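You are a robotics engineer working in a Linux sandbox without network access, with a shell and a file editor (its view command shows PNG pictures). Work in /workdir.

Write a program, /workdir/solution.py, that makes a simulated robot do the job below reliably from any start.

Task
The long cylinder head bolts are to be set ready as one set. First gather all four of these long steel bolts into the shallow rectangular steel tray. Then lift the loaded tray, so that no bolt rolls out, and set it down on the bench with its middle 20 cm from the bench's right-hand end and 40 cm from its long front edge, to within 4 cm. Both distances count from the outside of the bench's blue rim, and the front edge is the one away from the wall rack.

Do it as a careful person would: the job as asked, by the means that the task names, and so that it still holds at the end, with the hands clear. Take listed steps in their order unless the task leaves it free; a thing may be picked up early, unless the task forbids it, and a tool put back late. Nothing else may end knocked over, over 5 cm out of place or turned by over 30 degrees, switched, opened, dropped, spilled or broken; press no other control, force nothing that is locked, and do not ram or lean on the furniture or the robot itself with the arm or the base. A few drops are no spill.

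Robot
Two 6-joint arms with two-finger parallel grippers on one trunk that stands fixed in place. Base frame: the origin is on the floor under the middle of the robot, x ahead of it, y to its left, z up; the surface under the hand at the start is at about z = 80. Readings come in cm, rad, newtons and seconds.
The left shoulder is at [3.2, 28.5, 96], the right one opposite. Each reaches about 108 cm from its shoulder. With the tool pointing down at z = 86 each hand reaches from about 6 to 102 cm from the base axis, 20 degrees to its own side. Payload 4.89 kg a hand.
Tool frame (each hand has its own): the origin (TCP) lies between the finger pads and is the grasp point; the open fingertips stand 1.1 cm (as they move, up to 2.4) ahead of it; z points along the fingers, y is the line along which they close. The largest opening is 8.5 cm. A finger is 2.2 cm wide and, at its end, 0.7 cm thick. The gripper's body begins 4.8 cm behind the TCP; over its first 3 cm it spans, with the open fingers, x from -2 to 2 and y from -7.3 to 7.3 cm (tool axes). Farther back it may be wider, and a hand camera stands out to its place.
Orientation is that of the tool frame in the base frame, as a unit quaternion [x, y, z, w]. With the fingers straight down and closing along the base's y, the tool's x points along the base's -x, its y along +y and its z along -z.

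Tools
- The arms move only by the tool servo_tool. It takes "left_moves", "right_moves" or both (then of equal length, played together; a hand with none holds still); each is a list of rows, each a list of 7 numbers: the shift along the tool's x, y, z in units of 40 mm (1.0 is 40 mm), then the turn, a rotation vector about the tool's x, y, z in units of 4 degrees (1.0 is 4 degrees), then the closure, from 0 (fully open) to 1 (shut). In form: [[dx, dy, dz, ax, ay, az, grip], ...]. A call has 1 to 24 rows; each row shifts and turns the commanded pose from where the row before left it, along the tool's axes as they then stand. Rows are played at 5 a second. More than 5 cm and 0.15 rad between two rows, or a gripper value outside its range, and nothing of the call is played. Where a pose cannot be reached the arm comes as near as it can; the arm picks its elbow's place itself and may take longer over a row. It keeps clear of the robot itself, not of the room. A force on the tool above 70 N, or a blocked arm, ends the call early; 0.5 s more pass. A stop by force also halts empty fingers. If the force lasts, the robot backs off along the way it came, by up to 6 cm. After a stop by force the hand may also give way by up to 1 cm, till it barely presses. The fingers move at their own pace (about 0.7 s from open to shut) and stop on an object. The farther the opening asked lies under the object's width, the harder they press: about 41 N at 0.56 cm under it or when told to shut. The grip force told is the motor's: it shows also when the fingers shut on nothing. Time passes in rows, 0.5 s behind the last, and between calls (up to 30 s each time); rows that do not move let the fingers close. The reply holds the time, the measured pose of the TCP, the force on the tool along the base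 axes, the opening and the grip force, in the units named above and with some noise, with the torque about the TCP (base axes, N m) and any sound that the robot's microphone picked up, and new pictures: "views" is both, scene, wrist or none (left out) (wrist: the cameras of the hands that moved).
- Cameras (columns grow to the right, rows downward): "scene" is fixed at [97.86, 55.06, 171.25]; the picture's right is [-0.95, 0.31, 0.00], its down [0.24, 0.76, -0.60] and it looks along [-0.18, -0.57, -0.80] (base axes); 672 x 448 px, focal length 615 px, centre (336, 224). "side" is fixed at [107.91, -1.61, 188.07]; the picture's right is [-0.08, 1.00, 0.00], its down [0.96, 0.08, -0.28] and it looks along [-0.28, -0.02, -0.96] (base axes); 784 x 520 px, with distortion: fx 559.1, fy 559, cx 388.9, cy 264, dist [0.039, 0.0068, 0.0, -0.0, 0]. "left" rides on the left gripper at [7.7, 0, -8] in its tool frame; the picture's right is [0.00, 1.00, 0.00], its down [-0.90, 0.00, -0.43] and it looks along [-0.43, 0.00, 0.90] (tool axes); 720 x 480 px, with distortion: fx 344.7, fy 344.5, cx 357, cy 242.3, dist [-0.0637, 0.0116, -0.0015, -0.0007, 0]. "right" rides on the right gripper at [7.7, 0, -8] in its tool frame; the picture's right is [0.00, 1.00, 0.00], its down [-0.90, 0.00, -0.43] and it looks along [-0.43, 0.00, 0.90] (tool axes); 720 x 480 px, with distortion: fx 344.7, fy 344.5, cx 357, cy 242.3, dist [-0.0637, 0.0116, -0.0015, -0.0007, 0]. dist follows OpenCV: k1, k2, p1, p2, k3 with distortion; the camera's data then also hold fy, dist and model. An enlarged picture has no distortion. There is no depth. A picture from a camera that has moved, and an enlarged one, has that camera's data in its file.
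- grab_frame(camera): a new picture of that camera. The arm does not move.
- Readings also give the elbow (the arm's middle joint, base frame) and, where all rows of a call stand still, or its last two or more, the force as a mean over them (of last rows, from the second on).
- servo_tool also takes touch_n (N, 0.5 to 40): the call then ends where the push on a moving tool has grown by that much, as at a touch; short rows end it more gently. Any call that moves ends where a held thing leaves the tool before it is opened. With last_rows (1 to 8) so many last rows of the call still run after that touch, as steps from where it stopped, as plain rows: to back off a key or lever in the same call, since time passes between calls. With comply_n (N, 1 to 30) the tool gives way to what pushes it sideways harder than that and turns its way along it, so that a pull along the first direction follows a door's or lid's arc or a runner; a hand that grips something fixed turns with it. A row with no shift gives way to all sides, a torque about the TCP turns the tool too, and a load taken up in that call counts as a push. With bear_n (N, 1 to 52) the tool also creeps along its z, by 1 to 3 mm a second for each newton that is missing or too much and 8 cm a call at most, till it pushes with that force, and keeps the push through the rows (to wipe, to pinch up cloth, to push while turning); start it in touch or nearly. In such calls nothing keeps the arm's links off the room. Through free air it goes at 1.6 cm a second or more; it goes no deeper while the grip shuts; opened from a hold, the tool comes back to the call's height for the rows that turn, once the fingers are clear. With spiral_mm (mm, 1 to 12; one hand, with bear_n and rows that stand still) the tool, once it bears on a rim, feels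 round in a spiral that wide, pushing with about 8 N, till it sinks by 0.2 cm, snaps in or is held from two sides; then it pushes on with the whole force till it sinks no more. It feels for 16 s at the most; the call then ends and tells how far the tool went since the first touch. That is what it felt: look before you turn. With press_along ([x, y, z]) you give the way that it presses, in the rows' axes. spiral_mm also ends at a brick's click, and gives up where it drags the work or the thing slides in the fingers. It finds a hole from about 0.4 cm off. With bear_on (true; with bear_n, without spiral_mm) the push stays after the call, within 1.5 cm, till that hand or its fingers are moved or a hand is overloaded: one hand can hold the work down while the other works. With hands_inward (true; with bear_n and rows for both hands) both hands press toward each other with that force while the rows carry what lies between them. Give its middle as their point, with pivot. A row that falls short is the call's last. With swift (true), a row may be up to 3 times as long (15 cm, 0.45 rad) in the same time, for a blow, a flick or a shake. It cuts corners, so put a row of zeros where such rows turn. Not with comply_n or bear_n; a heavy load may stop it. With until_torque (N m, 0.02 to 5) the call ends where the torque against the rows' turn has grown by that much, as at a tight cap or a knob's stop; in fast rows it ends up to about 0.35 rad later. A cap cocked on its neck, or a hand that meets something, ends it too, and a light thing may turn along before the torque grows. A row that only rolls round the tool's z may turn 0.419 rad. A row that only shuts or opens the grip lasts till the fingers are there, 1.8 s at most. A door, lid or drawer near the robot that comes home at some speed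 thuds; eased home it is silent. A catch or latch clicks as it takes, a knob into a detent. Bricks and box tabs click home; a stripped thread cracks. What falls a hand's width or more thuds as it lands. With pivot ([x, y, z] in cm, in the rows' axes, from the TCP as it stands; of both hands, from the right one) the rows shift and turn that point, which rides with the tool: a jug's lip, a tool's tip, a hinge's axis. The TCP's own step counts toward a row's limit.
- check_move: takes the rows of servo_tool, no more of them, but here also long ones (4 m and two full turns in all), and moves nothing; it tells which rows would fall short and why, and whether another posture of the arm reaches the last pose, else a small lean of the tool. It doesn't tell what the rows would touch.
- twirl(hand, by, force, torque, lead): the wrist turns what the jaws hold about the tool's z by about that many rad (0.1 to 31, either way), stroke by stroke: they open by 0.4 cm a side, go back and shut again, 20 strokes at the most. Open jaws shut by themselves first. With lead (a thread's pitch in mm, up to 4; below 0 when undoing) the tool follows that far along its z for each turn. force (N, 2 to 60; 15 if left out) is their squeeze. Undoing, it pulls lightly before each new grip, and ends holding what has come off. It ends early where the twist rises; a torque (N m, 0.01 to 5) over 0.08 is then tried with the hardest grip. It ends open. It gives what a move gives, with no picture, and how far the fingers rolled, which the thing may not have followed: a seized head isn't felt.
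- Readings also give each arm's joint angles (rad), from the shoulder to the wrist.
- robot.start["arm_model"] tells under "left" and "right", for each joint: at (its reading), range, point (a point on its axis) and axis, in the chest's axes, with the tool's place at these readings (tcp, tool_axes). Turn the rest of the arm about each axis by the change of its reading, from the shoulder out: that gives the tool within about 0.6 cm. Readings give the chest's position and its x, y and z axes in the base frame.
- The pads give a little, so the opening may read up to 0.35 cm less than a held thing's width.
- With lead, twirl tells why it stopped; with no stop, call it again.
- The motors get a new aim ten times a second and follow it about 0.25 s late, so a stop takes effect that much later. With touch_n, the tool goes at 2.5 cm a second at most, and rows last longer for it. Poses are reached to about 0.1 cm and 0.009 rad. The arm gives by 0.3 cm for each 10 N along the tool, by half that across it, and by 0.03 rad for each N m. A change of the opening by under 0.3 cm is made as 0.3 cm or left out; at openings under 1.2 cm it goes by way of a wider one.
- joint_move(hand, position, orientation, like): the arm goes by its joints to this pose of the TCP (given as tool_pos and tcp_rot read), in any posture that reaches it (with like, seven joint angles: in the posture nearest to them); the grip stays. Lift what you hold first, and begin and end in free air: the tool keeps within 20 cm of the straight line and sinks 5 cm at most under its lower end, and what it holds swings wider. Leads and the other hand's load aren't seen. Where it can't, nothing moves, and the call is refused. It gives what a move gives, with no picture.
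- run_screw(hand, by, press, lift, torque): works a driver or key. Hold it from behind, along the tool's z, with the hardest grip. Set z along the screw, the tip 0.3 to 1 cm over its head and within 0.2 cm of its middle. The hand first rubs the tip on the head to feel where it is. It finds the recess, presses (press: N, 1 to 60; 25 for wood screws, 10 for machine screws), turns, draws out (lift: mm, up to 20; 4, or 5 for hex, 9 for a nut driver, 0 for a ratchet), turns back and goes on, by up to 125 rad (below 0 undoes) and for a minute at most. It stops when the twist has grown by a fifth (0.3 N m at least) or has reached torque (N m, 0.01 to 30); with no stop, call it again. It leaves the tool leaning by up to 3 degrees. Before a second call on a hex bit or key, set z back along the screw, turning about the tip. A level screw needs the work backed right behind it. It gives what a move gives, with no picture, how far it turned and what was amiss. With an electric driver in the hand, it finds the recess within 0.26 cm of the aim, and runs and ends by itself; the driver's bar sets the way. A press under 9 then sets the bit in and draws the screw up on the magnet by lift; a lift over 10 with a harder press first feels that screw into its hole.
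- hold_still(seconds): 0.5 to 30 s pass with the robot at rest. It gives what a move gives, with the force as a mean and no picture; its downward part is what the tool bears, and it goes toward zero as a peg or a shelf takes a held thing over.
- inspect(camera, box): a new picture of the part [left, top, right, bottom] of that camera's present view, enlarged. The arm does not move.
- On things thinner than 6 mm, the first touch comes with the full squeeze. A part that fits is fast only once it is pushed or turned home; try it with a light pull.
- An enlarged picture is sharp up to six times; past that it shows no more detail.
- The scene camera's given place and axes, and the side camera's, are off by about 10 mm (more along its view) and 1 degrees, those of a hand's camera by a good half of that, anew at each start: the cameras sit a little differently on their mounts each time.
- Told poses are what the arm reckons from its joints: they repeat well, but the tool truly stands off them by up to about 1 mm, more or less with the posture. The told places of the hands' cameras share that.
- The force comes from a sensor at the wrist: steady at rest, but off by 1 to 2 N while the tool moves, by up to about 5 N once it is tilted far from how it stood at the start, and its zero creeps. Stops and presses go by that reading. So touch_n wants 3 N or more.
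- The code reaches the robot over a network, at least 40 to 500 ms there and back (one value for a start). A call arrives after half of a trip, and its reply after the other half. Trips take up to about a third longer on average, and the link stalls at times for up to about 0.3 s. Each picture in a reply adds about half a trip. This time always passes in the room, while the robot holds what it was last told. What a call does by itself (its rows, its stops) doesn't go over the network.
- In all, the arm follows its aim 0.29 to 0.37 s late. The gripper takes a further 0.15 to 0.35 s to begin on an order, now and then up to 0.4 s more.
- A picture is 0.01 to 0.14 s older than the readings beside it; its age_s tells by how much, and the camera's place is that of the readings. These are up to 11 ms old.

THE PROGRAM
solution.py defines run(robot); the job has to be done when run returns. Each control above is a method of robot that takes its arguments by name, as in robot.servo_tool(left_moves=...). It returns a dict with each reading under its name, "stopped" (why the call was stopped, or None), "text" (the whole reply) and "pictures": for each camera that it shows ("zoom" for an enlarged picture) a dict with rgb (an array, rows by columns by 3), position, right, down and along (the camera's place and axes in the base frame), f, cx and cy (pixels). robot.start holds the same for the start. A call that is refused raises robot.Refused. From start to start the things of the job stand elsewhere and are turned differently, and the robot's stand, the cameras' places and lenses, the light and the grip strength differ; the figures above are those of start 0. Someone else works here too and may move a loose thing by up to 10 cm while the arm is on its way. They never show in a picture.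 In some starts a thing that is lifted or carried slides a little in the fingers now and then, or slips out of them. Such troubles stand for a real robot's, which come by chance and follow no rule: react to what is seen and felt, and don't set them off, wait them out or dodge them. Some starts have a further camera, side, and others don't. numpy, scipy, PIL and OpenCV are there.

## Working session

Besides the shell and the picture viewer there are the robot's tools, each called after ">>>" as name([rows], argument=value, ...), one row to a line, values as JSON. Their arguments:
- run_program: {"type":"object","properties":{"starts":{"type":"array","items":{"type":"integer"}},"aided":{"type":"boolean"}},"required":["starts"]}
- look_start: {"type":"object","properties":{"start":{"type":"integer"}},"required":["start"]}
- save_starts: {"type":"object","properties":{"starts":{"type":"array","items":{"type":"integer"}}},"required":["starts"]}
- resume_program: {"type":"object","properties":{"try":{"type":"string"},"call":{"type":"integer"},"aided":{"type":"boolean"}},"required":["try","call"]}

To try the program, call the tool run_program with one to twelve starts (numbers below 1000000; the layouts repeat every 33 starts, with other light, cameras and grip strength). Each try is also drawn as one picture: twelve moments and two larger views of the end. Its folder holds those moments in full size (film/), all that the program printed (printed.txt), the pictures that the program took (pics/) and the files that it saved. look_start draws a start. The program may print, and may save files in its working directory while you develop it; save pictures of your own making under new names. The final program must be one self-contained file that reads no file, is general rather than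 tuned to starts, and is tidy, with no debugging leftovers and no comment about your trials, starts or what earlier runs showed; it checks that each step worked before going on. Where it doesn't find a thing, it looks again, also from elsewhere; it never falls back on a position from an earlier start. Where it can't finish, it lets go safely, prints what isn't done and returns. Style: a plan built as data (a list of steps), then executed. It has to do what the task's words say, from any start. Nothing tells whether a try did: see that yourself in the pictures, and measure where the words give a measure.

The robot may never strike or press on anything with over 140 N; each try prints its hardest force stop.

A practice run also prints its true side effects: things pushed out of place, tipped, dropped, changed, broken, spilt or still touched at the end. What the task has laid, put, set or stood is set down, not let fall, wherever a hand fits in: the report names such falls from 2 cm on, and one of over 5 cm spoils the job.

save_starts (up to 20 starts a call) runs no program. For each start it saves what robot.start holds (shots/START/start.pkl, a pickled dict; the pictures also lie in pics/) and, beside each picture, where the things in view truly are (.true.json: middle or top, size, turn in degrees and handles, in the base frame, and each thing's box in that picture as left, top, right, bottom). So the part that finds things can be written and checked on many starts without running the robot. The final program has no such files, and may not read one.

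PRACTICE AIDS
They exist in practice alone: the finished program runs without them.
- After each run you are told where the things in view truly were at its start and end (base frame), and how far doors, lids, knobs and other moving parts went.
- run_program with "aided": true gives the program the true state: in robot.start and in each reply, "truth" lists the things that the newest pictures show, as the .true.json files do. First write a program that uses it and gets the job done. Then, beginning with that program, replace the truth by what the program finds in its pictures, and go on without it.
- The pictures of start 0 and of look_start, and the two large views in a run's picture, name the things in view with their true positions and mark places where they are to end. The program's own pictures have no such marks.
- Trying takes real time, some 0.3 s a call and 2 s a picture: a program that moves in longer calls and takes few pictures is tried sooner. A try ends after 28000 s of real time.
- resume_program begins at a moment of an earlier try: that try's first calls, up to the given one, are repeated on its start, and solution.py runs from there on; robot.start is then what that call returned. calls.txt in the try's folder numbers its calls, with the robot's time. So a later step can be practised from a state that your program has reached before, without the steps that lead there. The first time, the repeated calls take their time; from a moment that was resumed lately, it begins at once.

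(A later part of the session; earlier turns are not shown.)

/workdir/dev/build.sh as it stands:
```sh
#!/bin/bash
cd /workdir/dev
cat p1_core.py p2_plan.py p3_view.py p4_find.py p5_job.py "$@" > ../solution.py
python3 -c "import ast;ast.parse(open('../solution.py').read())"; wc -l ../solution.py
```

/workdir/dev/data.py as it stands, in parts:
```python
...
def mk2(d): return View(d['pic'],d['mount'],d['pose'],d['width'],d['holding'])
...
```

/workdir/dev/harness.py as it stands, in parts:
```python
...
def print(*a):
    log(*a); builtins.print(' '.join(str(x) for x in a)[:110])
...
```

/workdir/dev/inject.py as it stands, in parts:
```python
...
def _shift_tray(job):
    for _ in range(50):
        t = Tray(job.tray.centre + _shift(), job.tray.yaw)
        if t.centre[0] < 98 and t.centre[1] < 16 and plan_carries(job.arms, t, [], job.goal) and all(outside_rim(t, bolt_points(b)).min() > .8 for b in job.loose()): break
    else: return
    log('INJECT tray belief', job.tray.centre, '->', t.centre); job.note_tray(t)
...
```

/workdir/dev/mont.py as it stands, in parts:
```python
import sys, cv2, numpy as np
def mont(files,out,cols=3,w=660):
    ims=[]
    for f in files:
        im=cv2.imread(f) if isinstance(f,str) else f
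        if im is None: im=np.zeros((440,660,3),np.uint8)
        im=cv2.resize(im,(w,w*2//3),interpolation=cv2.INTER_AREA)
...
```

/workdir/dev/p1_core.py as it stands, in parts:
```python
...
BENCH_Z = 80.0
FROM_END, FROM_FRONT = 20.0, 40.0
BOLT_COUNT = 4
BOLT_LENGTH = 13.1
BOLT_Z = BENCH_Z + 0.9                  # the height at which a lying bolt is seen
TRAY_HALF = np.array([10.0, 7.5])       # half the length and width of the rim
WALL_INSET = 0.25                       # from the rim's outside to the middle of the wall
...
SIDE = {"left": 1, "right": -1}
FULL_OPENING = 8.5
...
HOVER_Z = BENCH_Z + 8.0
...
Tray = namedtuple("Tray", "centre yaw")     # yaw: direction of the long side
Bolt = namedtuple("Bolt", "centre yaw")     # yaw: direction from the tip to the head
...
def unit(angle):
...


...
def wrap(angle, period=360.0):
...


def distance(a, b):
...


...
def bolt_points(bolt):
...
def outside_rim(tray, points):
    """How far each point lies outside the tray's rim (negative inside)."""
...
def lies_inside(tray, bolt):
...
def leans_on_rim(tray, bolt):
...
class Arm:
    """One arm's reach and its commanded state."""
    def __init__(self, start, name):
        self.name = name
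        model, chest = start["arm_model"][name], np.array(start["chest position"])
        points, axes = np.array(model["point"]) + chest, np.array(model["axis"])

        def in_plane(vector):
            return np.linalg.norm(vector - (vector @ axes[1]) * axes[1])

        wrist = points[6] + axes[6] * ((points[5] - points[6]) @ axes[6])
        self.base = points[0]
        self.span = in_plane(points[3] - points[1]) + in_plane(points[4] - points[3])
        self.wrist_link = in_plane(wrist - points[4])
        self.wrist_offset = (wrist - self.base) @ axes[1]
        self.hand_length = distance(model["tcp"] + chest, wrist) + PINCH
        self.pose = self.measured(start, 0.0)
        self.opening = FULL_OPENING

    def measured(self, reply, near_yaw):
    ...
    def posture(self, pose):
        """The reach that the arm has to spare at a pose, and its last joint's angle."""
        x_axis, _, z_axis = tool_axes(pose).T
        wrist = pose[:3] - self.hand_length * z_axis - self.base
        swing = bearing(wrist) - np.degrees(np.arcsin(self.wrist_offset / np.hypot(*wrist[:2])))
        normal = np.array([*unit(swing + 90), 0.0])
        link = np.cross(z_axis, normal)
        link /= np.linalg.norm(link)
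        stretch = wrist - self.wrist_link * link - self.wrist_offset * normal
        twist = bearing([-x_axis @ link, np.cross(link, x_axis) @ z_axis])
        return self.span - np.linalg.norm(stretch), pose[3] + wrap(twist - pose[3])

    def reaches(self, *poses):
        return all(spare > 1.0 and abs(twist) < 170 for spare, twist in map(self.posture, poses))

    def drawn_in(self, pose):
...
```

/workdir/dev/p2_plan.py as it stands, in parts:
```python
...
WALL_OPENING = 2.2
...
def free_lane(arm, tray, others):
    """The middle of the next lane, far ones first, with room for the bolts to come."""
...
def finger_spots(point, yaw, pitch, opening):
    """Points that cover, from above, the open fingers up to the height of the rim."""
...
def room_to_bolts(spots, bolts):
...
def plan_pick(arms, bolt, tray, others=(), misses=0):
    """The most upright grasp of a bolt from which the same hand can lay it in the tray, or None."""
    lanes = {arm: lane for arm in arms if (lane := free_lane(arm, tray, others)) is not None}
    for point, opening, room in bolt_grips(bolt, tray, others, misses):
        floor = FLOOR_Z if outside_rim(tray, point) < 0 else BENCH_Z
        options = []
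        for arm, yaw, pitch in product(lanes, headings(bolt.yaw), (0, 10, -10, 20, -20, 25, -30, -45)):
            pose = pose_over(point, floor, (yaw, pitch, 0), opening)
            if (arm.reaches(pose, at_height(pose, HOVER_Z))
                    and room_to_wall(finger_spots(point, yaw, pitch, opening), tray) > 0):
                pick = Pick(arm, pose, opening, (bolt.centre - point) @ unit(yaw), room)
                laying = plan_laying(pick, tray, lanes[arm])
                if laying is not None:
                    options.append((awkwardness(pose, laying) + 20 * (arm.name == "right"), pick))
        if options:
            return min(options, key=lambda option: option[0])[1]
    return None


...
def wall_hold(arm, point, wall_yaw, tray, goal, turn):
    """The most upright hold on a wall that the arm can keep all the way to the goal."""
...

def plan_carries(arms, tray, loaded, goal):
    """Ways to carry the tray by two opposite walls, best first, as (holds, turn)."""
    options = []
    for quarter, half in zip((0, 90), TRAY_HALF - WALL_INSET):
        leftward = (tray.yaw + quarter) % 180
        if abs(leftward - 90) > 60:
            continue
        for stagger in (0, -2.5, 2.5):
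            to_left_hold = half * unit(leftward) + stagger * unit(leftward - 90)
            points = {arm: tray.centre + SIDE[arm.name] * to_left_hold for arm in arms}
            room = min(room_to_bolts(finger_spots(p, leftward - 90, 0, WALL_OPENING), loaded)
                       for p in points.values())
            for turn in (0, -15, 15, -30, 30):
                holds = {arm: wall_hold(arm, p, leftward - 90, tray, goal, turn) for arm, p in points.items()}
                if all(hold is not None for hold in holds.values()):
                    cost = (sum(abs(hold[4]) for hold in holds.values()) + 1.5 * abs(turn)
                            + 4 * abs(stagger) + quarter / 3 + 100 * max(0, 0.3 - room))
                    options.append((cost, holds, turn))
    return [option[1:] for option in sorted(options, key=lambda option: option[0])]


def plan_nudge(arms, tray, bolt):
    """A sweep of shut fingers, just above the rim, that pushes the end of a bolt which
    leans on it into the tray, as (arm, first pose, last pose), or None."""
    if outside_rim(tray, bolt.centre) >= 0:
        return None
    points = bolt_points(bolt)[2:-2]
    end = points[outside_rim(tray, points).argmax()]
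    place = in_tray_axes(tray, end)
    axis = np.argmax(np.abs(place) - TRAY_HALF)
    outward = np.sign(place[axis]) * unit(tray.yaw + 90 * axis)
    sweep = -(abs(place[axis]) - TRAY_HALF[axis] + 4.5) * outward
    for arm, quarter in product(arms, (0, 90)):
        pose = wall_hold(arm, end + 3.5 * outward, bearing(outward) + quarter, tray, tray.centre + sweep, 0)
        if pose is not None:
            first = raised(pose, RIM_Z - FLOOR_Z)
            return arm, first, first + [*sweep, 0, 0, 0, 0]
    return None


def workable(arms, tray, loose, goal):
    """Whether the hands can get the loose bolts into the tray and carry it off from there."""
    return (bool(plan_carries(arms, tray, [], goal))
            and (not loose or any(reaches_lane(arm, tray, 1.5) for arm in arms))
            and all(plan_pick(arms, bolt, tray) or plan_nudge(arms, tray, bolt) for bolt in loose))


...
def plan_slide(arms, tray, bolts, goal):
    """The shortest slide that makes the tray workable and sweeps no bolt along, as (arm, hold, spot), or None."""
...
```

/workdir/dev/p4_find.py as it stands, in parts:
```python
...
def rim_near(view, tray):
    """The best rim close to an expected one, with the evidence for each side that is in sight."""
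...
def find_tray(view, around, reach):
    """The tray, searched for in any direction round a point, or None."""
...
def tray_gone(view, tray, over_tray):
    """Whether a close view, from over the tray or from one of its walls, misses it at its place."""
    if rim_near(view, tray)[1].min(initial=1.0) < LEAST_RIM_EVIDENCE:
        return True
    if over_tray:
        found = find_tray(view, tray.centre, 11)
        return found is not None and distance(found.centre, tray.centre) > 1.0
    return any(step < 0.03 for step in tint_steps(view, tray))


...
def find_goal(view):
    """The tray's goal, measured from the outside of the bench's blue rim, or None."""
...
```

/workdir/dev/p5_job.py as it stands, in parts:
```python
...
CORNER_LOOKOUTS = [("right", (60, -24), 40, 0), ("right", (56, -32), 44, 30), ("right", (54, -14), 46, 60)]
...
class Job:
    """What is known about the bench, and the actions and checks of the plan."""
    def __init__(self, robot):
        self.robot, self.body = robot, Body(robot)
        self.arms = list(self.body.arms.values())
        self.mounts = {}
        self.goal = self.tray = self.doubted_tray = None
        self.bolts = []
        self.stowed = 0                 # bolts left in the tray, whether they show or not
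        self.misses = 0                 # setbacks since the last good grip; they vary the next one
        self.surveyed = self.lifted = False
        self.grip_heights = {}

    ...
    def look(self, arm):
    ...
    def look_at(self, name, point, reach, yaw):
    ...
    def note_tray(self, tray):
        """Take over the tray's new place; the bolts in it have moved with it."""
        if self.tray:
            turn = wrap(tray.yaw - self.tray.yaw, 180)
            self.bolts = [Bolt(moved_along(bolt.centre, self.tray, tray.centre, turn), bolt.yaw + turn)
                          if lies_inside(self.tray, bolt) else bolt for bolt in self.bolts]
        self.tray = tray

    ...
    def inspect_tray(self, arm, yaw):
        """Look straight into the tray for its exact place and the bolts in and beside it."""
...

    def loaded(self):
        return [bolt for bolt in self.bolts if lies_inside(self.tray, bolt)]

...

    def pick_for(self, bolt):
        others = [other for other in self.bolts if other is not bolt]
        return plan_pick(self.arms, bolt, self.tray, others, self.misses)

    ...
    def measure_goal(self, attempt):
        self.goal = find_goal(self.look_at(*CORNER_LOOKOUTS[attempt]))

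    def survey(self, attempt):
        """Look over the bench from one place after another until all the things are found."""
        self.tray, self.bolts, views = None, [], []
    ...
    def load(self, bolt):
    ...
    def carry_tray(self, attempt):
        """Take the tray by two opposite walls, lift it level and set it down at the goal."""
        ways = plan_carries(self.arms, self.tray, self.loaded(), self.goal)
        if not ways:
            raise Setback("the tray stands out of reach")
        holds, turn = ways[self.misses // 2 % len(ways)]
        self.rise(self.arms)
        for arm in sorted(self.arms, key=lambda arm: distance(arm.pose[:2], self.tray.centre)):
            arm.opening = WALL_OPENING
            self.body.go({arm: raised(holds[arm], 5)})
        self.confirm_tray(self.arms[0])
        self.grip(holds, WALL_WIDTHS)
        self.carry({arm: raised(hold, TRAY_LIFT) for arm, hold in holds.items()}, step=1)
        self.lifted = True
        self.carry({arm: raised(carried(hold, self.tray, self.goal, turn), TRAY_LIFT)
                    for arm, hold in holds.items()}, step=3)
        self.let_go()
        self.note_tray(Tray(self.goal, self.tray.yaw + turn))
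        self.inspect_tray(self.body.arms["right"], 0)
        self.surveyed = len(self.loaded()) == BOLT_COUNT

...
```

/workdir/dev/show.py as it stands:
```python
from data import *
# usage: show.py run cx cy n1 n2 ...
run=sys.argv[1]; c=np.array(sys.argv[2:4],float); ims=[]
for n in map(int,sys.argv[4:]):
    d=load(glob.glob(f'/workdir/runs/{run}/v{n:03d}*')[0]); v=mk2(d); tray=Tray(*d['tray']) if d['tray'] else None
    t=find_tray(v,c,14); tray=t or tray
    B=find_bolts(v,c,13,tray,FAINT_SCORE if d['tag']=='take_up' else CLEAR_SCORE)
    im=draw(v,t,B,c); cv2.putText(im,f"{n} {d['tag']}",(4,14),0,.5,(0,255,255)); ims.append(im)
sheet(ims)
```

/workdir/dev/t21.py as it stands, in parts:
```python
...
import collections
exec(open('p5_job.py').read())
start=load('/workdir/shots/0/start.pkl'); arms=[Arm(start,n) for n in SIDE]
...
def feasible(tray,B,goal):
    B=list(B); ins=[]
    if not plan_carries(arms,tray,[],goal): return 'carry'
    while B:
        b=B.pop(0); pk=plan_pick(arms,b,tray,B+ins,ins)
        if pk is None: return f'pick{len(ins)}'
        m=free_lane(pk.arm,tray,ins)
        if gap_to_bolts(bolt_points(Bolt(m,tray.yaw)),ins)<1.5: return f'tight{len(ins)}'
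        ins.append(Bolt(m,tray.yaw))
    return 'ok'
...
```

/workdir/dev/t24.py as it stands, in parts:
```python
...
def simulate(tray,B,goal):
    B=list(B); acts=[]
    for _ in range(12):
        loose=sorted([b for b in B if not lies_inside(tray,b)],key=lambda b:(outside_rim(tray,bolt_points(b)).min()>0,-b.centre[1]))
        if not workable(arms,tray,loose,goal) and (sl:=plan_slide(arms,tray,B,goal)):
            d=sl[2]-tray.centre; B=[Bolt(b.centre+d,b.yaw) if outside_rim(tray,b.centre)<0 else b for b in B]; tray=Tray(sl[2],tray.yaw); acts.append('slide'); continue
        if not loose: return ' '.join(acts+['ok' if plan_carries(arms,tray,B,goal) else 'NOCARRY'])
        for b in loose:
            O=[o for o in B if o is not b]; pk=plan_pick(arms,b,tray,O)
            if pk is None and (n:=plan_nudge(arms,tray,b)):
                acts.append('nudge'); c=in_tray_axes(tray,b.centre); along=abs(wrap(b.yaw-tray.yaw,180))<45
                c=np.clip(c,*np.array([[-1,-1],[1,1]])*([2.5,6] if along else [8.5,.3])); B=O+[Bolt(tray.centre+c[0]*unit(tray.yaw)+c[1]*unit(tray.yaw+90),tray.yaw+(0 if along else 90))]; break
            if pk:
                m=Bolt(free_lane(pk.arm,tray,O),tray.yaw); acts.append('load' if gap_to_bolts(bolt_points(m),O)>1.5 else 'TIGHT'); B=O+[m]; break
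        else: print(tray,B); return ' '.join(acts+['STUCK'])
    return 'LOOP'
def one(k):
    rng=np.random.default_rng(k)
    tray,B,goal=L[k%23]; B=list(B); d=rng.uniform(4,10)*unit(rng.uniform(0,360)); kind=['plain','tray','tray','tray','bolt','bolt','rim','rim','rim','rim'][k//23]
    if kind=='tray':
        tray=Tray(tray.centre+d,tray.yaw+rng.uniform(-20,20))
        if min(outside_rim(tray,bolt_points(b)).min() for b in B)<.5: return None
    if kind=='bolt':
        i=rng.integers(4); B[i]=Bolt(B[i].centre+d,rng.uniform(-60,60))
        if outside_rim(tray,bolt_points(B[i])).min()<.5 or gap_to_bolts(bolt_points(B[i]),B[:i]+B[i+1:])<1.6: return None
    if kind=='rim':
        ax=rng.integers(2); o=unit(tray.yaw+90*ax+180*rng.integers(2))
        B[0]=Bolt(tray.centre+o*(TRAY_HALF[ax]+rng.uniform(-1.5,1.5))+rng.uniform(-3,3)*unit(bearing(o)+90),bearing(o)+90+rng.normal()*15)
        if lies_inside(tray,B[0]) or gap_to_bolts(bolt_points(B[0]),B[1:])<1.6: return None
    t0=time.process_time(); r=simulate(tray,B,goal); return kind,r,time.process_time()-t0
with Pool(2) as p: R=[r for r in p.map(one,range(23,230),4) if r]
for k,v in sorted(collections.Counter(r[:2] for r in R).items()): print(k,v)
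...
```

```bash
cd /workdir/dev; python3 - <<'E'
s=open('p1_core.py').read()
s=s.replace('''FROM_END, FROM_FRONT = 20.0, 40.0
''','''FROM_END, FROM_FRONT = 20.0, 40.0
FREE_LENGTH = 76.0                      # farther from the bench's end, a low arm nears the engine
''')
s=s.replace('''        self.pose = self.measured(start, 0.0)
        self.opening = FULL_OPENING
''','''        self.leftmost = np.inf
        self.pose = self.measured(start, 0.0)
        self.opening = FULL_OPENING
''')
s=s.replace('''        """The reach that the arm has to spare at a pose, and its last joint's angle."""''','''        """At a pose: the reach to spare, the last joint's angle and the place of the forearm's end."""''')
s=s.replace('''pose[3] + wrap(twist - pose[3])

    def reaches(self, *poses):
        return all(spare > 1.0 and abs(twist) < 170 for spare, twist in map(self.posture, poses))
''','''pose[3] + wrap(twist - pose[3]), self.base + stretch

    def reaches(self, *poses):
        for pose in poses:
            spare, twist, forearm = self.posture(pose)
            if spare < 1.0 or abs(twist) > 170 or (pose[2] < HOVER_Z + 5 and forearm[1] > self.leftmost):
                return False
        return True
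''')
open('p1_core.py','w').write(s)

s=open('p2_plan.py').read()
s=s.replace("(0, 10, -10, 20, -20, 25, -30, -45)","(0, 10, -10, 20, -20, 25, -30)")
a=s.index('def plan_carries('); b=s.index('def plan_nudge(')
s=s[:a]+'''def carries(arms, tray, loaded, goal):
    """For each pair of holds on opposite walls, the easiest way to carry the tray, as (cost, holds, turn)."""
    for axis, stagger in product((0, 1), (0, -1.25, 1.25, -2.5, 2.5, -3.75, 3.75)):
        leftward = (tray.yaw + 90 * axis) % 180
        if abs(leftward - 90) > 60:
            continue
        to_left_hold = (TRAY_HALF[axis] - WALL_INSET) * unit(leftward) + stagger * unit(leftward - 90)
        points = {arm: tray.centre + SIDE[arm.name] * to_left_hold for arm in arms}
        room = min(room_to_bolts(finger_spots(p, leftward - 90, 0, WALL_OPENING), loaded) for p in points.values())
        options = []
        for turn in (0, -15, 15, -30, 30):
            holds = {arm: wall_hold(arm, p, leftward - 90, tray, goal, turn) for arm, p in points.items()}
            if all(hold is not None for hold in holds.values()):
                cost = (sum(abs(hold[4]) for hold in holds.values()) + 1.5 * abs(turn)
                        + 4 * abs(stagger) + 30 * axis + 100 * max(0, 0.3 - room))
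                options.append((cost, holds, turn))
        if options:
            yield min(options, key=lambda option: option[0])


'''+s[b:]
s=s.replace("bool(plan_carries(arms, tray, [], goal))","any(carries(arms, tray, [], goal))")
open('p2_plan.py','w').write(s)

s=open('p5_job.py').read()
s=s.replace('''        ways = plan_carries(self.arms, self.tray, self.loaded(), self.goal)
''','''        ways = sorted(carries(self.arms, self.tray, self.loaded(), self.goal), key=lambda way: way[0])
''').replace("        holds, turn = ways[","        _, holds, turn = ways[")
s=s.replace('''        self.goal = find_goal(self.look_at(*CORNER_LOOKOUTS[attempt]))
''','''        self.goal = find_goal(self.look_at(*CORNER_LOOKOUTS[attempt]))
        if self.goal is not None:
            self.body.arms["left"].leftmost = self.goal[1] - FROM_END + FREE_LENGTH
''')
s=s.replace('''        self.surveyed = self.lifted = False
''','''        self.nudges = 0
        self.surveyed = self.lifted = False
''')
old=s[s.index('    def loaded(self):'):s.index('    def pick_for(')]
new='''    def is_loaded(self, bolt):
        """Whether a bolt is in the tray. An end that still seems to reach the rim after nudges lies below it."""
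        return outside_rim(self.tray, bolt_points(bolt)).max() < np.clip(0.6 * (self.nudges - 1), 0, 1.2)

    def loaded(self):
        return list(filter(self.is_loaded, self.bolts))

    def loose(self):
        """The bolts that are not yet in the tray: any on its rim first, then from the left."""
        if len(self.loaded()) >= BOLT_COUNT:
            return []
        loose = [bolt for bolt in self.bolts if not self.is_loaded(bolt)]
        return sorted(loose, key=lambda bolt: (not leans_on_rim(self.tray, bolt), -bolt.centre[1]))

'''
s=s.replace(old,new)
s=s.replace('''        self.misses = 0
        self.inspect_tray(arm, last[3])''','''        self.misses, self.nudges = 0, self.nudges + 1
        self.inspect_tray(arm, last[3])''')
s=s.replace("if lies_inside(self.tray, bolt) else bolt for bolt in self.bolts]","if outside_rim(self.tray, bolt.centre) < 0 else bolt for bolt in self.bolts]")
open('p5_job.py','w').write(s)

for f in ('inject.py','t24.py'):
    s=open(f).read()
    s=s.replace("plan_carries(job.arms, t, [], job.goal)","any(carries(job.arms, t, [], job.goal))").replace("plan_carries(arms,tray,B,goal)","any(carries(arms,tray,B,goal))").replace("plan_carries(arms,tray,[],goal)","any(carries(arms,tray,[],goal))")
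    s=s.replace("    t0=time.process_time(); r=simulate","    arms[0].leftmost=goal[1]+56\n    t0=time.process_time(); r=simulate").replace("range(23,230),4","list(range(138))+list(range(230,322)),4").replace("'rim','rim','rim','rim'][k//23]","'rim','rim','rim','rim','tray','tray','tray','tray'][k//23]")
    open(f,'w').write(s)
E
time python3 t24.py; cat > t26.py <<'E'
from data import *
np.set_printoptions(precision=0,suppress=True)
start=load('/workdir/shots/0/start.pkl'); arms=[Arm(start,n) for n in SIDE]
for n,(t,B,g) in enumerate(load('layouts.pkl')):
    tray=Tray(*t); arms[0].leftmost=g[1]+56; ins=[]
    for _ in range(4): ins.append(Bolt(free_lane(arms[0],tray,ins),tray.yaw))
    t0=time.process_time(); W=sorted(carries(arms,tray,ins,g),key=lambda w:w[0]); c,h,turn=W[0]
    print(n,len(W),round(c),turn,[(h[a][3:5],round(distance(h[a][:2],tray.centre),2)) for a in arms],round(arms[0].posture(h[arms[0]])[2][1]-g[1],1),round(time.process_time()-t0,1))
E
python3 t26.py
```

```text
('bolt', 'load load load load ok') 22
('plain', 'load load load load ok') 23
('tray', 'load load TIGHT TIGHT ok') 1
('tray', 'load load load TIGHT ok') 1
('tray', 'load load load load ok') 68
('tray', 'slide load load load load ok') 19
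time [ 1.03404056  5.08513028 10.76893584]
0 7 30 0 [(array([-13.,  20.]), 9.75), (array([167., -10.]), 9.75)] 51.0 0.2
1 7 30 0 [(array([-175.,  -15.]), 9.75), (array([ 5., 15.]), 9.75)] 51.0 0.2
2 7 35 0 [(array([-11.,  15.]), 9.75), (array([169., -20.]), 9.75)] 51.2 0.2
3 7 35 0 [(array([-176.,  -25.]), 9.75), (array([ 4., 10.]), 9.75)] 51.0 0.2
4 7 30 0 [(array([-2., 25.]), 9.75), (array([-2.,  5.]), 9.75)] 49.2 0.2
5 7 20 0 [(array([-169.,  -15.]), 9.75), (array([11.,  5.]), 9.75)] 50.6 0.1
6 7 10 0 [(array([-13.,  10.]), 9.75), (array([-13.,   0.]), 9.75)] 49.2 0.1
7 7 75 0 [(array([-9., 25.]), 7.25), (array([171., -20.]), 7.25)] 51.1 0.2
8 4 60 0 [(array([-176.,  -40.]), 9.75), (array([ 4., 20.]), 9.75)] 48.1 0.3
9 4 65 0 [(array([-177.,  -40.]), 9.75), (array([ 3., 25.]), 9.75)] 50.9 0.3
10 7 5 0 [(array([-3.,  0.]), 9.75), (array([-3.,  5.]), 9.75)] 49.8 0.1
11 7 40 0 [(array([-164.,  -25.]), 9.75), (array([16., 15.]), 9.75)] 46.9 0.3
12 7 35 0 [(array([-163.,  -15.]), 9.75), (array([17., 20.]), 9.75)] 49.5 0.2
13 2 70 0 [(array([-6., 35.]), 10.07), (array([-6., 25.]), 10.07)] 51.3 0.3
14 5 65 0 [(array([-11.,  35.]), 9.75), (array([169., -30.]), 9.75)] 53.5 0.3
15 7 30 0 [(array([ 0., 10.]), 9.75), (array([ 0., 20.]), 9.75)] 49.7 0.2
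16 7 65 0 [(array([ 0., 20.]), 7.25), (array([ 0., 15.]), 7.25)] 47.7 0.2
17 7 70 0 [(array([-174.,  -20.]), 7.25), (array([ 6., 20.]), 7.25)] 47.7 0.2
18 7 15 0 [(array([-181.,  -15.]), 9.75), (array([-1.,  0.]), 9.75)] 49.9 0.1
19 3 60 0 [(array([ 0., 35.]), 9.83), (array([ 0., 20.]), 9.83)] 50.5 0.3
20 7 30 0 [(array([-180.,  -25.]), 9.75), (array([0., 5.]), 9.75)] 50.7 0.2
21 7 5 0 [(array([0., 5.]), 9.75), (array([0., 0.]), 9.75)] 50.3 0.1
22 7 30 0 [(array([ 0., 20.]), 9.75), (array([ 0., 10.]), 9.75)] 50.2 0.2
real	2m32.009s
user	4m49.867s
sys	0m0.093s
```

```bash
cd /workdir/dev; ./build.sh harness.py inject.py
```

```text
1361 ../solution.py
```

>>> run_program(starts=[13,11,4,14,9,7])

```text
start 13: the program ran to its end; ended at 483 s after 185 calls; force stops 0; side effects: none; picture: runs/015_start13/film.png
truly, at the start (base frame, cm): cylinder head bolt middle [78.5, 9.0, 80.7], turned -90.0 degrees; cam cap tray top [96.6, 3.1, 80.3], turned 84.0 degrees; cylinder head bolt middle [78.5, -1.0, 80.7], turned -90.0 degrees; cylinder head bolt middle [78.5, -11.0, 80.7], turned -90.0 degrees; cylinder head bolt middle [78.5, -21.0, 80.7], turned -90.0 degrees; cam cap tray middle [96.6, 3.1, 81.1], turned 84.0 degrees; far end of the workbench top [90.0, -6.0, 80.0], turned -90.0 degrees
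truly, at the end (base frame, cm): cylinder head bolt middle [98.5, -22.9, 81.1], turned -8.0 degrees; cam cap tray top [94.0, -22.1, 80.3], turned 82.0 degrees; cylinder head bolt middle [96.3, -20.3, 81.2], turned -8.0 degrees; cylinder head bolt middle [93.5, -22.3, 81.1], turned -8.0 degrees; cylinder head bolt middle [91.1, -21.2, 81.1], turned 172.0 degrees; cam cap tray middle [94.0, -22.1, 81.1], turned 82.0 degrees; far end of the workbench top [90.0, -6.0, 80.0], turned -90.0 degrees; socket middle [115.0, -31.0, 81.4], turned -90.0 degrees
Setback in 'lay bolt 1 in the tray': the tray has been moved
Setback in 'lay bolt 2 in the tray': a bolt is not where it was
Setback in 'lay bolt 3 in the tray': the bolt met something above the tray's floor
Setback in 'carry the tray to its place': the tray has been moved
Setback in 'carry the tray to its place': the fingers missed
Setback in 'carry the tray to its place': the tray has been moved
Done: the loaded tray stands 0.1 cm from its place.

start 11: the program ran to its end; ended at 609 s after 206 calls; force stops 0; side effects: none; picture: runs/015_start11/film.png
truly, at the start (base frame, cm): cylinder head bolt middle [73.5, 9.0, 80.7], turned -90.0 degrees; cam cap tray top [92.7, 3.3, 80.3], turned -74.0 degrees; cylinder head bolt middle [73.5, -1.0, 80.7], turned -90.0 degrees; cylinder head bolt middle [73.5, -11.0, 80.7], turned -90.0 degrees; cylinder head bolt middle [73.5, -21.0, 80.7], turned -90.0 degrees; cam cap tray middle [92.7, 3.3, 81.1], turned -74.0 degrees; far end of the workbench top [85.0, -6.0, 80.0], turned -90.0 degrees
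truly, at the end (base frame, cm): cylinder head bolt middle [93.5, -21.1, 81.2], turned -171.0 degrees; cam cap tray top [89.2, -22.1, 80.3], turned -80.0 degrees; cylinder head bolt middle [91.6, -23.8, 81.1], turned -170.0 degrees; cylinder head bolt middle [89.5, -21.1, 81.1], turned -171.0 degrees; cylinder head bolt middle [86.4, -22.5, 81.1], turned -169.0 degrees; cam cap tray middle [89.2, -22.1, 81.1], turned -80.0 degrees; far end of the workbench top [85.0, -6.0, 80.0], turned -90.0 degrees; socket middle [110.0, -31.0, 81.4], turned -90.0 degrees
Setback in 'lay bolt 1 in the tray': the tray has been moved
Setback in 'lay bolt 2 in the tray': a bolt is not where it was
Setback in 'carry the tray to its place': the tray has been moved
Setback in 'carry the tray to its place': the fingers missed
Done: the loaded tray stands 0.3 cm from its place.

start 4: the program ran to its end; ended at 440 s after 179 calls; force stops 0; side effects: none; picture: runs/015_start4/film.png
truly, at the start (base frame, cm): cylinder head bolt middle [73.5, 9.0, 80.7], turned -90.0 degrees; cam cap tray top [90.6, 2.1, 80.3], turned -92.0 degrees; cylinder head bolt middle [73.5, -1.0, 80.7], turned -90.0 degrees; cylinder head bolt middle [73.5, -11.0, 80.7], turned -90.0 degrees; cylinder head bolt middle [73.5, -21.0, 80.7], turned -90.0 degrees; cam cap tray middle [90.6, 2.1, 81.1], turned -92.0 degrees; far end of the workbench top [85.0, -6.0, 80.0], turned -90.0 degrees
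truly, at the end (base frame, cm): cylinder head bolt middle [93.8, -22.1, 81.2], turned 177.0 degrees; cam cap tray top [88.9, -22.2, 80.3], turned -92.0 degrees; cylinder head bolt middle [91.1, -22.3, 81.1], turned -1.0 degrees; cylinder head bolt middle [88.5, -21.8, 81.1], turned -3.0 degrees; cylinder head bolt middle [85.8, -21.8, 81.1], turned 178.0 degrees; cam cap tray middle [88.9, -22.2, 81.1], turned -92.0 degrees; far end of the workbench top [85.0, -6.0, 80.0], turned -90.0 degrees; socket middle [110.0, -31.0, 81.4], turned -90.0 degrees
Setback in 'lay bolt 1 in the tray': the tray has been moved
Setback in 'lay bolt 2 in the tray': a bolt is not where it was
Setback in 'lay bolt 2 in the tray': the fingers missed
Setback in 'carry the tray to its place': the tray has been moved
Done: the loaded tray stands 0.2 cm from its place.

start 14: the program ran to its end; ended at 682 s after 231 calls; force stops 0; side effects: none; picture: runs/015_start14/film.png
truly, at the start (base frame, cm): cylinder head bolt middle [78.5, 14.0, 80.7], turned -90.0 degrees; cam cap tray top [97.7, 10.1, 80.3], turned -101.0 degrees; cylinder head bolt middle [78.5, 4.0, 80.7], turned -90.0 degrees; cylinder head bolt middle [78.5, -6.0, 80.7], turned -90.0 degrees; cylinder head bolt middle [78.5, -16.0, 80.7], turned -90.0 degrees; cam cap tray middle [97.7, 10.1, 81.1], turned -101.0 degrees; far end of the workbench top [90.0, -1.0, 80.0], turned -90.0 degrees
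truly, at the end (base frame, cm): cylinder head bolt middle [99.2, -17.5, 81.1], turned -8.0 degrees; cam cap tray top [94.0, -16.7, 80.3], turned -100.0 degrees; cylinder head bolt middle [96.7, -17.3, 81.1], turned -7.0 degrees; cylinder head bolt middle [95.0, -16.8, 81.1], turned -7.0 degrees; cylinder head bolt middle [92.6, -16.2, 81.1], turned 170.0 degrees; cam cap tray middle [94.0, -16.7, 81.1], turned -100.0 degrees; far end of the workbench top [90.0, -1.0, 80.0], turned -90.0 degrees; socket middle [115.0, -26.0, 81.4], turned -90.0 degrees
Setback in 'lay bolt 1 in the tray': the tray has been moved
Setback in 'make room to work at the tray': the fingers missed
Setback in 'lay bolt 2 in the tray': a bolt is not where it was
Setback in 'lay bolt 2 in the tray': the fingers missed
Setback in 'carry the tray to its place': the tray has been moved
Setback in 'carry the tray to its place': a finger met something on its way down
Done: the loaded tray stands 0.2 cm from its place.

start 9: the program ran to its end; ended at 626 s after 217 calls; force stops 0; side effects: none; picture: runs/015_start9/film.png
truly, at the start (base frame, cm): cylinder head bolt middle [78.5, 9.0, 80.7], turned -90.0 degrees; cam cap tray top [97.8, 5.4, 80.3], turned -87.0 degrees; cylinder head bolt middle [78.5, -1.0, 80.7], turned -90.0 degrees; cylinder head bolt middle [78.5, -11.0, 80.7], turned -90.0 degrees; cylinder head bolt middle [78.5, -21.0, 80.7], turned -90.0 degrees; cam cap tray middle [97.8, 5.4, 81.1], turned -87.0 degrees; far end of the workbench top [90.0, -6.0, 80.0], turned -90.0 degrees
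truly, at the end (base frame, cm): cylinder head bolt middle [98.4, -22.0, 81.1], turned 4.0 degrees; cam cap tray top [93.9, -22.1, 80.3], turned -86.0 degrees; cylinder head bolt middle [96.1, -23.5, 81.1], turned -176.0 degrees; cylinder head bolt middle [94.2, -21.7, 81.2], turned -176.0 degrees; cylinder head bolt middle [91.3, -21.9, 81.2], turned -176.0 degrees; cam cap tray middle [93.9, -22.1, 81.1], turned -86.0 degrees; far end of the workbench top [90.0, -6.0, 80.0], turned -90.0 degrees; socket middle [115.0, -31.0, 81.4], turned -90.0 degrees
Setback in 'lay bolt 1 in the tray': the tray has been moved
Setback in 'lay bolt 2 in the tray': a bolt is not where it was
Setback in 'carry the tray to its place': the tray has been moved
Setback in 'carry the tray to its place': a finger met something on its way down
Done: the loaded tray stands 0.1 cm from its place.

start 7: the program ran to its end; ended at 457 s after 187 calls; force stops 0; side effects: none; picture: runs/015_start7/film.png
truly, at the start (base frame, cm): cylinder head bolt middle [73.5, 14.0, 80.7], turned -90.0 degrees; cam cap tray top [92.5, 10.9, 80.3], turned -9.0 degrees; cylinder head bolt middle [73.5, 4.0, 80.7], turned -90.0 degrees; cylinder head bolt middle [73.5, -6.0, 80.7], turned -90.0 degrees; cylinder head bolt middle [73.5, -16.0, 80.7], turned -90.0 degrees; cam cap tray middle [92.5, 10.9, 81.1], turned -9.0 degrees; far end of the workbench top [85.0, -1.0, 80.0], turned -90.0 degrees
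truly, at the end (base frame, cm): cylinder head bolt middle [87.5, -20.7, 81.1], turned -99.0 degrees; cam cap tray top [88.6, -16.9, 80.3], turned -8.0 degrees; cylinder head bolt middle [87.8, -18.4, 81.2], turned -99.0 degrees; cylinder head bolt middle [88.4, -15.7, 81.2], turned -101.0 degrees; cylinder head bolt middle [88.9, -13.1, 81.1], turned -98.0 degrees; cam cap tray middle [88.6, -16.9, 81.1], turned -8.0 degrees; far end of the workbench top [85.0, -1.0, 80.0], turned -90.0 degrees; socket middle [110.0, -26.0, 81.4], turned -90.0 degrees
Setback in 'lay bolt 1 in the tray': the tray has been moved
Setback in 'lay bolt 1 in the tray': stopped in row 7 (left hand): the held thing left the tool; the commanded
Setback in 'lay bolt 1 in the tray': a bolt is not where it was
Setback in 'lay bolt 1 in the tray': a finger met something on its way down
Setback in 'lay bolt 1 in the tray': the tray has been moved
Setback in 'lay bolt 3 in the tray': stopped in row 6 (left hand): the held thing left the tool; the commanded
Setback in 'carry the tray to its place': the tray has been moved
Setback in 'carry the tray to its place': the fingers missed
Done: the loaded tray stands 0.3 cm from its place.
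```

```bash
cd /workdir/runs; cut -c1-170 015_start14/log.txt | grep -v "look .* survey" | awk '/slide_tray/{q++} q>=1{print}' | head -14; echo == 7; cut -c1-170 015_start7/log.txt | grep -B7 -A5 "lay bolt 1 in the tray': the tray has" | tail -13; grep -c "slide_tray" 015_*/log.txt; grep -i "blocked" 015_*/log.txt | head -3
```

```text
  94.8 slide_tray 0
 120.9   move [('left', array([-0., -0., -0.]), 2.24)] 
 122.9    -> tray [102.47  17.84] 79.0 (78.2,-15.9,0) (78.5,-6.0,0) (78.5,14.0,0) (78.5,4.1,0) stowed 0 cpu 6.7
 122.9 Setback in 'make room to work at the tray': the fingers missed
 126.6 survey 0
 129.5    -> tray [102.19  23.56] 79.5 (78.4,-15.9,0) (78.5,-5.9,0) (78.5,4.1,0) (78.5,14.0,0) stowed 0 cpu 6.2
 129.5 slide_tray 1
 166.0   move [('left', array([0.  , 0.01, 0.  ]), 2.24)] 
 176.8    -> tray [102.19  23.56] 79.5 (78.4,-15.9,0) (78.5,-5.9,0) (78.5,4.1,0) (78.5,14.0,0) stowed 0 cpu 12.1
 176.8 survey 0
 185.2    -> tray [99.79 10.9 ] 80.0 (78.8,4.1,0) (78.6,13.9,0) (79.5,-5.8,-5) (78.4,-15.9,0) stowed 0 cpu 12.8
 185.2 load_bolt 1
 203.0   look 20 look_closely left [79.01 13.89 88.01 -0.03  0.03  0.  ]
 209.4   move [('left', array([-0.  , -0.  , -0.02]), 4.61)] 
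== 7
 144.6   look 21 survey left [ 74.67   4.26 111.59  -0.01  -1.11  -7.62]
 144.6    -> tray [97.84  3.67] 171.0 (73.7,-16.0,-2) (73.6,-6.0,0) (73.6,4.0,0) (78.4,10.2,-2) stowed 0 cpu 6.1
 144.6 load_bolt 4
 153.9   look 22 look_closely left [76.85 10.27 88.02 -2.53 25.02 -0.04]
 160.1   move [('left', array([0.02, 0.  , 0.02]), 4.64)] 
 167.4   look 23 confirm_tray left [91.65  0.39 84.44 -9.   25.    0.  ]
 172.8    -> tray [97.84  3.67] 171.0 (73.7,-16.0,-2) (73.6,-6.0,0) (73.6,4.0,0) stowed 0 cpu 1.6
 172.8 Setback in 'lay bolt 1 in the tray': the tray has been moved
 175.2   move [('left', array([0., 0., 0.]), 0.92)] 
 178.8 survey 0
 181.3   look 24 survey left [ 74.66   4.24 111.6    0.06  -1.08  -7.65]
 181.3    -> tray [97.84  3.67] 171.0 (73.5,-16.0,0) (74.0,-6.0,0) (74.0,4.0,0) (78.5,10.1,0) stowed 0 cpu 6.0
 181.3 load_bolt 5
015_start11/log.txt:2
015_start13/log.txt:1
015_start14/log.txt:3
015_start4/log.txt:0
015_start7/log.txt:0
015_start9/log.txt:2
```

```bash
cd /workdir/dev; ls ../runs/015_start14/film; sed -n 1,200p ../runs/015_start14/log.txt | awk '/INJECT real/{q++} q>=1{print}' | head -22 | cut -c1-150; python3 - <<'E'
from data import *
np.set_printoptions(precision=2,suppress=True)
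s=load('/workdir/shots/14/start.pkl'); arms=[Arm(s,n) for n in SIDE]; arms[0].leftmost=-17+56
tray=Tray(np.array([102.47,17.84]),79.); B=[Bolt(np.array([78.5,y]),0) for y in (14,4,-6,-16)]
a,h,spot=plan_slide(arms,tray,B,np.array([94,-17.])); print(a.name,h,spot)
d=load(glob.glob('/workdir/runs/015_start7/v023*')[0]); v=mk2(d); t=Tray(*d['tray']); print(rim_near(v,t),find_tray(v,t.centre,11))
E
```

```text
00_0s.png
01_21s.png
02_53s.png
03_70s.png
04_117s.png
05_185s.png
06_241s.png
07_304s.png
08_377s.png
09_448s.png
10_564s.png
11_682s.png
  35.2 INJECT real drag [97.58 10.2 ] -> [102.3  17.7]
  50.5   move [('left', array([-0.01, -0.  , -0.01]), 2.16)] 
  60.3 load_bolt 0
  63.6   look 14 look_closely left [78.64 13.98 87.99  0.   -0.03  0.  ]
  69.9   move [('left', array([ 0.01, -0.02,  0.  ]), 4.63)] 
  79.5   look 15 confirm_tray left [100.95   5.91  84.65  79.25   0.   -25.  ]
  86.2    -> tray [97.58 10.2 ] 79.2 (78.8,4.1,0) (79.2,-5.8,-2) (78.5,-15.9,0) stowed 0 cpu 1.3
  86.2 Setback in 'lay bolt 1 in the tray': the tray has been moved
  88.6   move [('left', array([0., 0., 0.]), 0.92)] 
  92.3 survey 0
  94.8   look 16 survey left [ 74.65   4.22 111.59   0.02  -1.04  -7.65]
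  94.8    -> tray [102.47  17.84] 79.0 (78.2,-15.9,0) (78.5,-6.0,0) (78.5,14.0,0) (78.5,4.1,0) stowed 0 cpu 6.1
  94.8 slide_tray 0
 120.9   move [('left', array([-0., -0., -0.]), 2.24)] 
 122.9    -> tray [102.47  17.84] 79.0 (78.2,-15.9,0) (78.5,-6.0,0) (78.5,14.0,0) (78.5,4.1,0) stowed 0 cpu 6.7
 122.9 Setback in 'make room to work at the tray': the fingers missed
 126.6 survey 0
 129.5   look 17 survey left [ 74.66   4.2  111.58  -0.01  -1.11  -7.58]
 129.5    -> tray [102.19  23.56] 79.5 (78.4,-15.9,0) (78.5,-5.9,0) (78.5,4.1,0) (78.5,14.0,0) stowed 0 cpu 6.2
 129.5 slide_tray 1
 166.0   move [('left', array([0.  , 0.01, 0.  ]), 2.24)] 
 176.8    -> tray [102.19  23.56] 79.5 (78.4,-15.9,0) (78.5,-5.9,0) (78.5,4.1,0) (78.5,14.0,0) stowed 0 cpu 12.1
left [ 97.66   8.84  81.36 -11.    20.     0.  ] [101.13  10.97]
(Tray(centre=array([97.71,  3.85]), yaw=np.float64(171.0)), array([0.78, 0.69, 0.84], dtype=float32)) Tray(centre=array([96.85,  3.86]), yaw=np.float64(171.25))
```

```bash
cd /workdir/dev; python3 - <<'E'
from data import *
R='/workdir/runs/015_start14/film/'
ims=[cv2.imread(R+f) for f in ('03_70s.png','04_117s.png','05_185s.png')]
print(ims[0].shape)
cv2.imwrite('m1.png',np.hstack(ims))
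E
python3 show.py 015_start7 97 4 23 >/dev/null; python3 - <<'E'
from data import *
R='/workdir/runs/015_start14/film/'
a=np.hstack([cv2.imread(R+f) for f in ('03_70s.png','04_117s.png')]); b=cv2.imread('/workdir/dev/m1.png')[:,:467]
b=cv2.resize(b,(a.shape[0],a.shape[0])); cv2.imwrite('/workdir/dev/m1.png',np.hstack([a,b]))
E
```

```text
(400, 640, 3)
```

View /workdir/dev/m1.png

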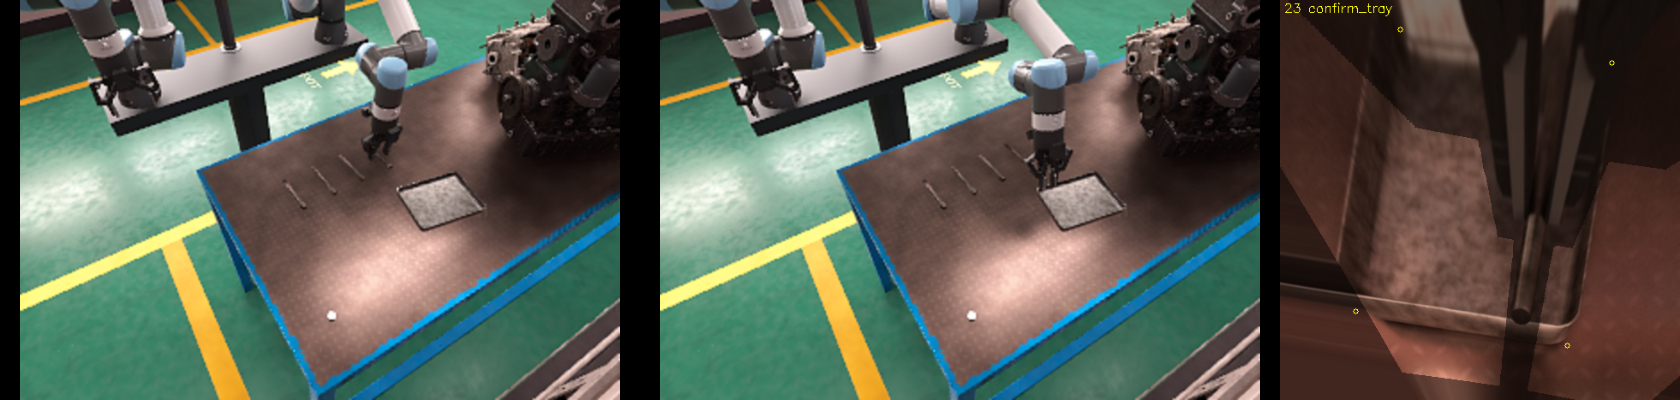

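```bash
cd /workdir/dev; sed -i 's/distance(found.centre, tray.centre) > 1.0/distance(found.centre, tray.centre) > 1.5/' p4_find.py; cat > extra.py <<'E'

_grip = Job.grip
def gripped(self, holds, widths):
    _grip(self, holds, widths)
    if len(holds) == 2:
        for arm in holds: self.look(arm)
Job.grip = gripped
E
./build.sh harness.py extra.py
```

```text
1309 ../solution.py
```

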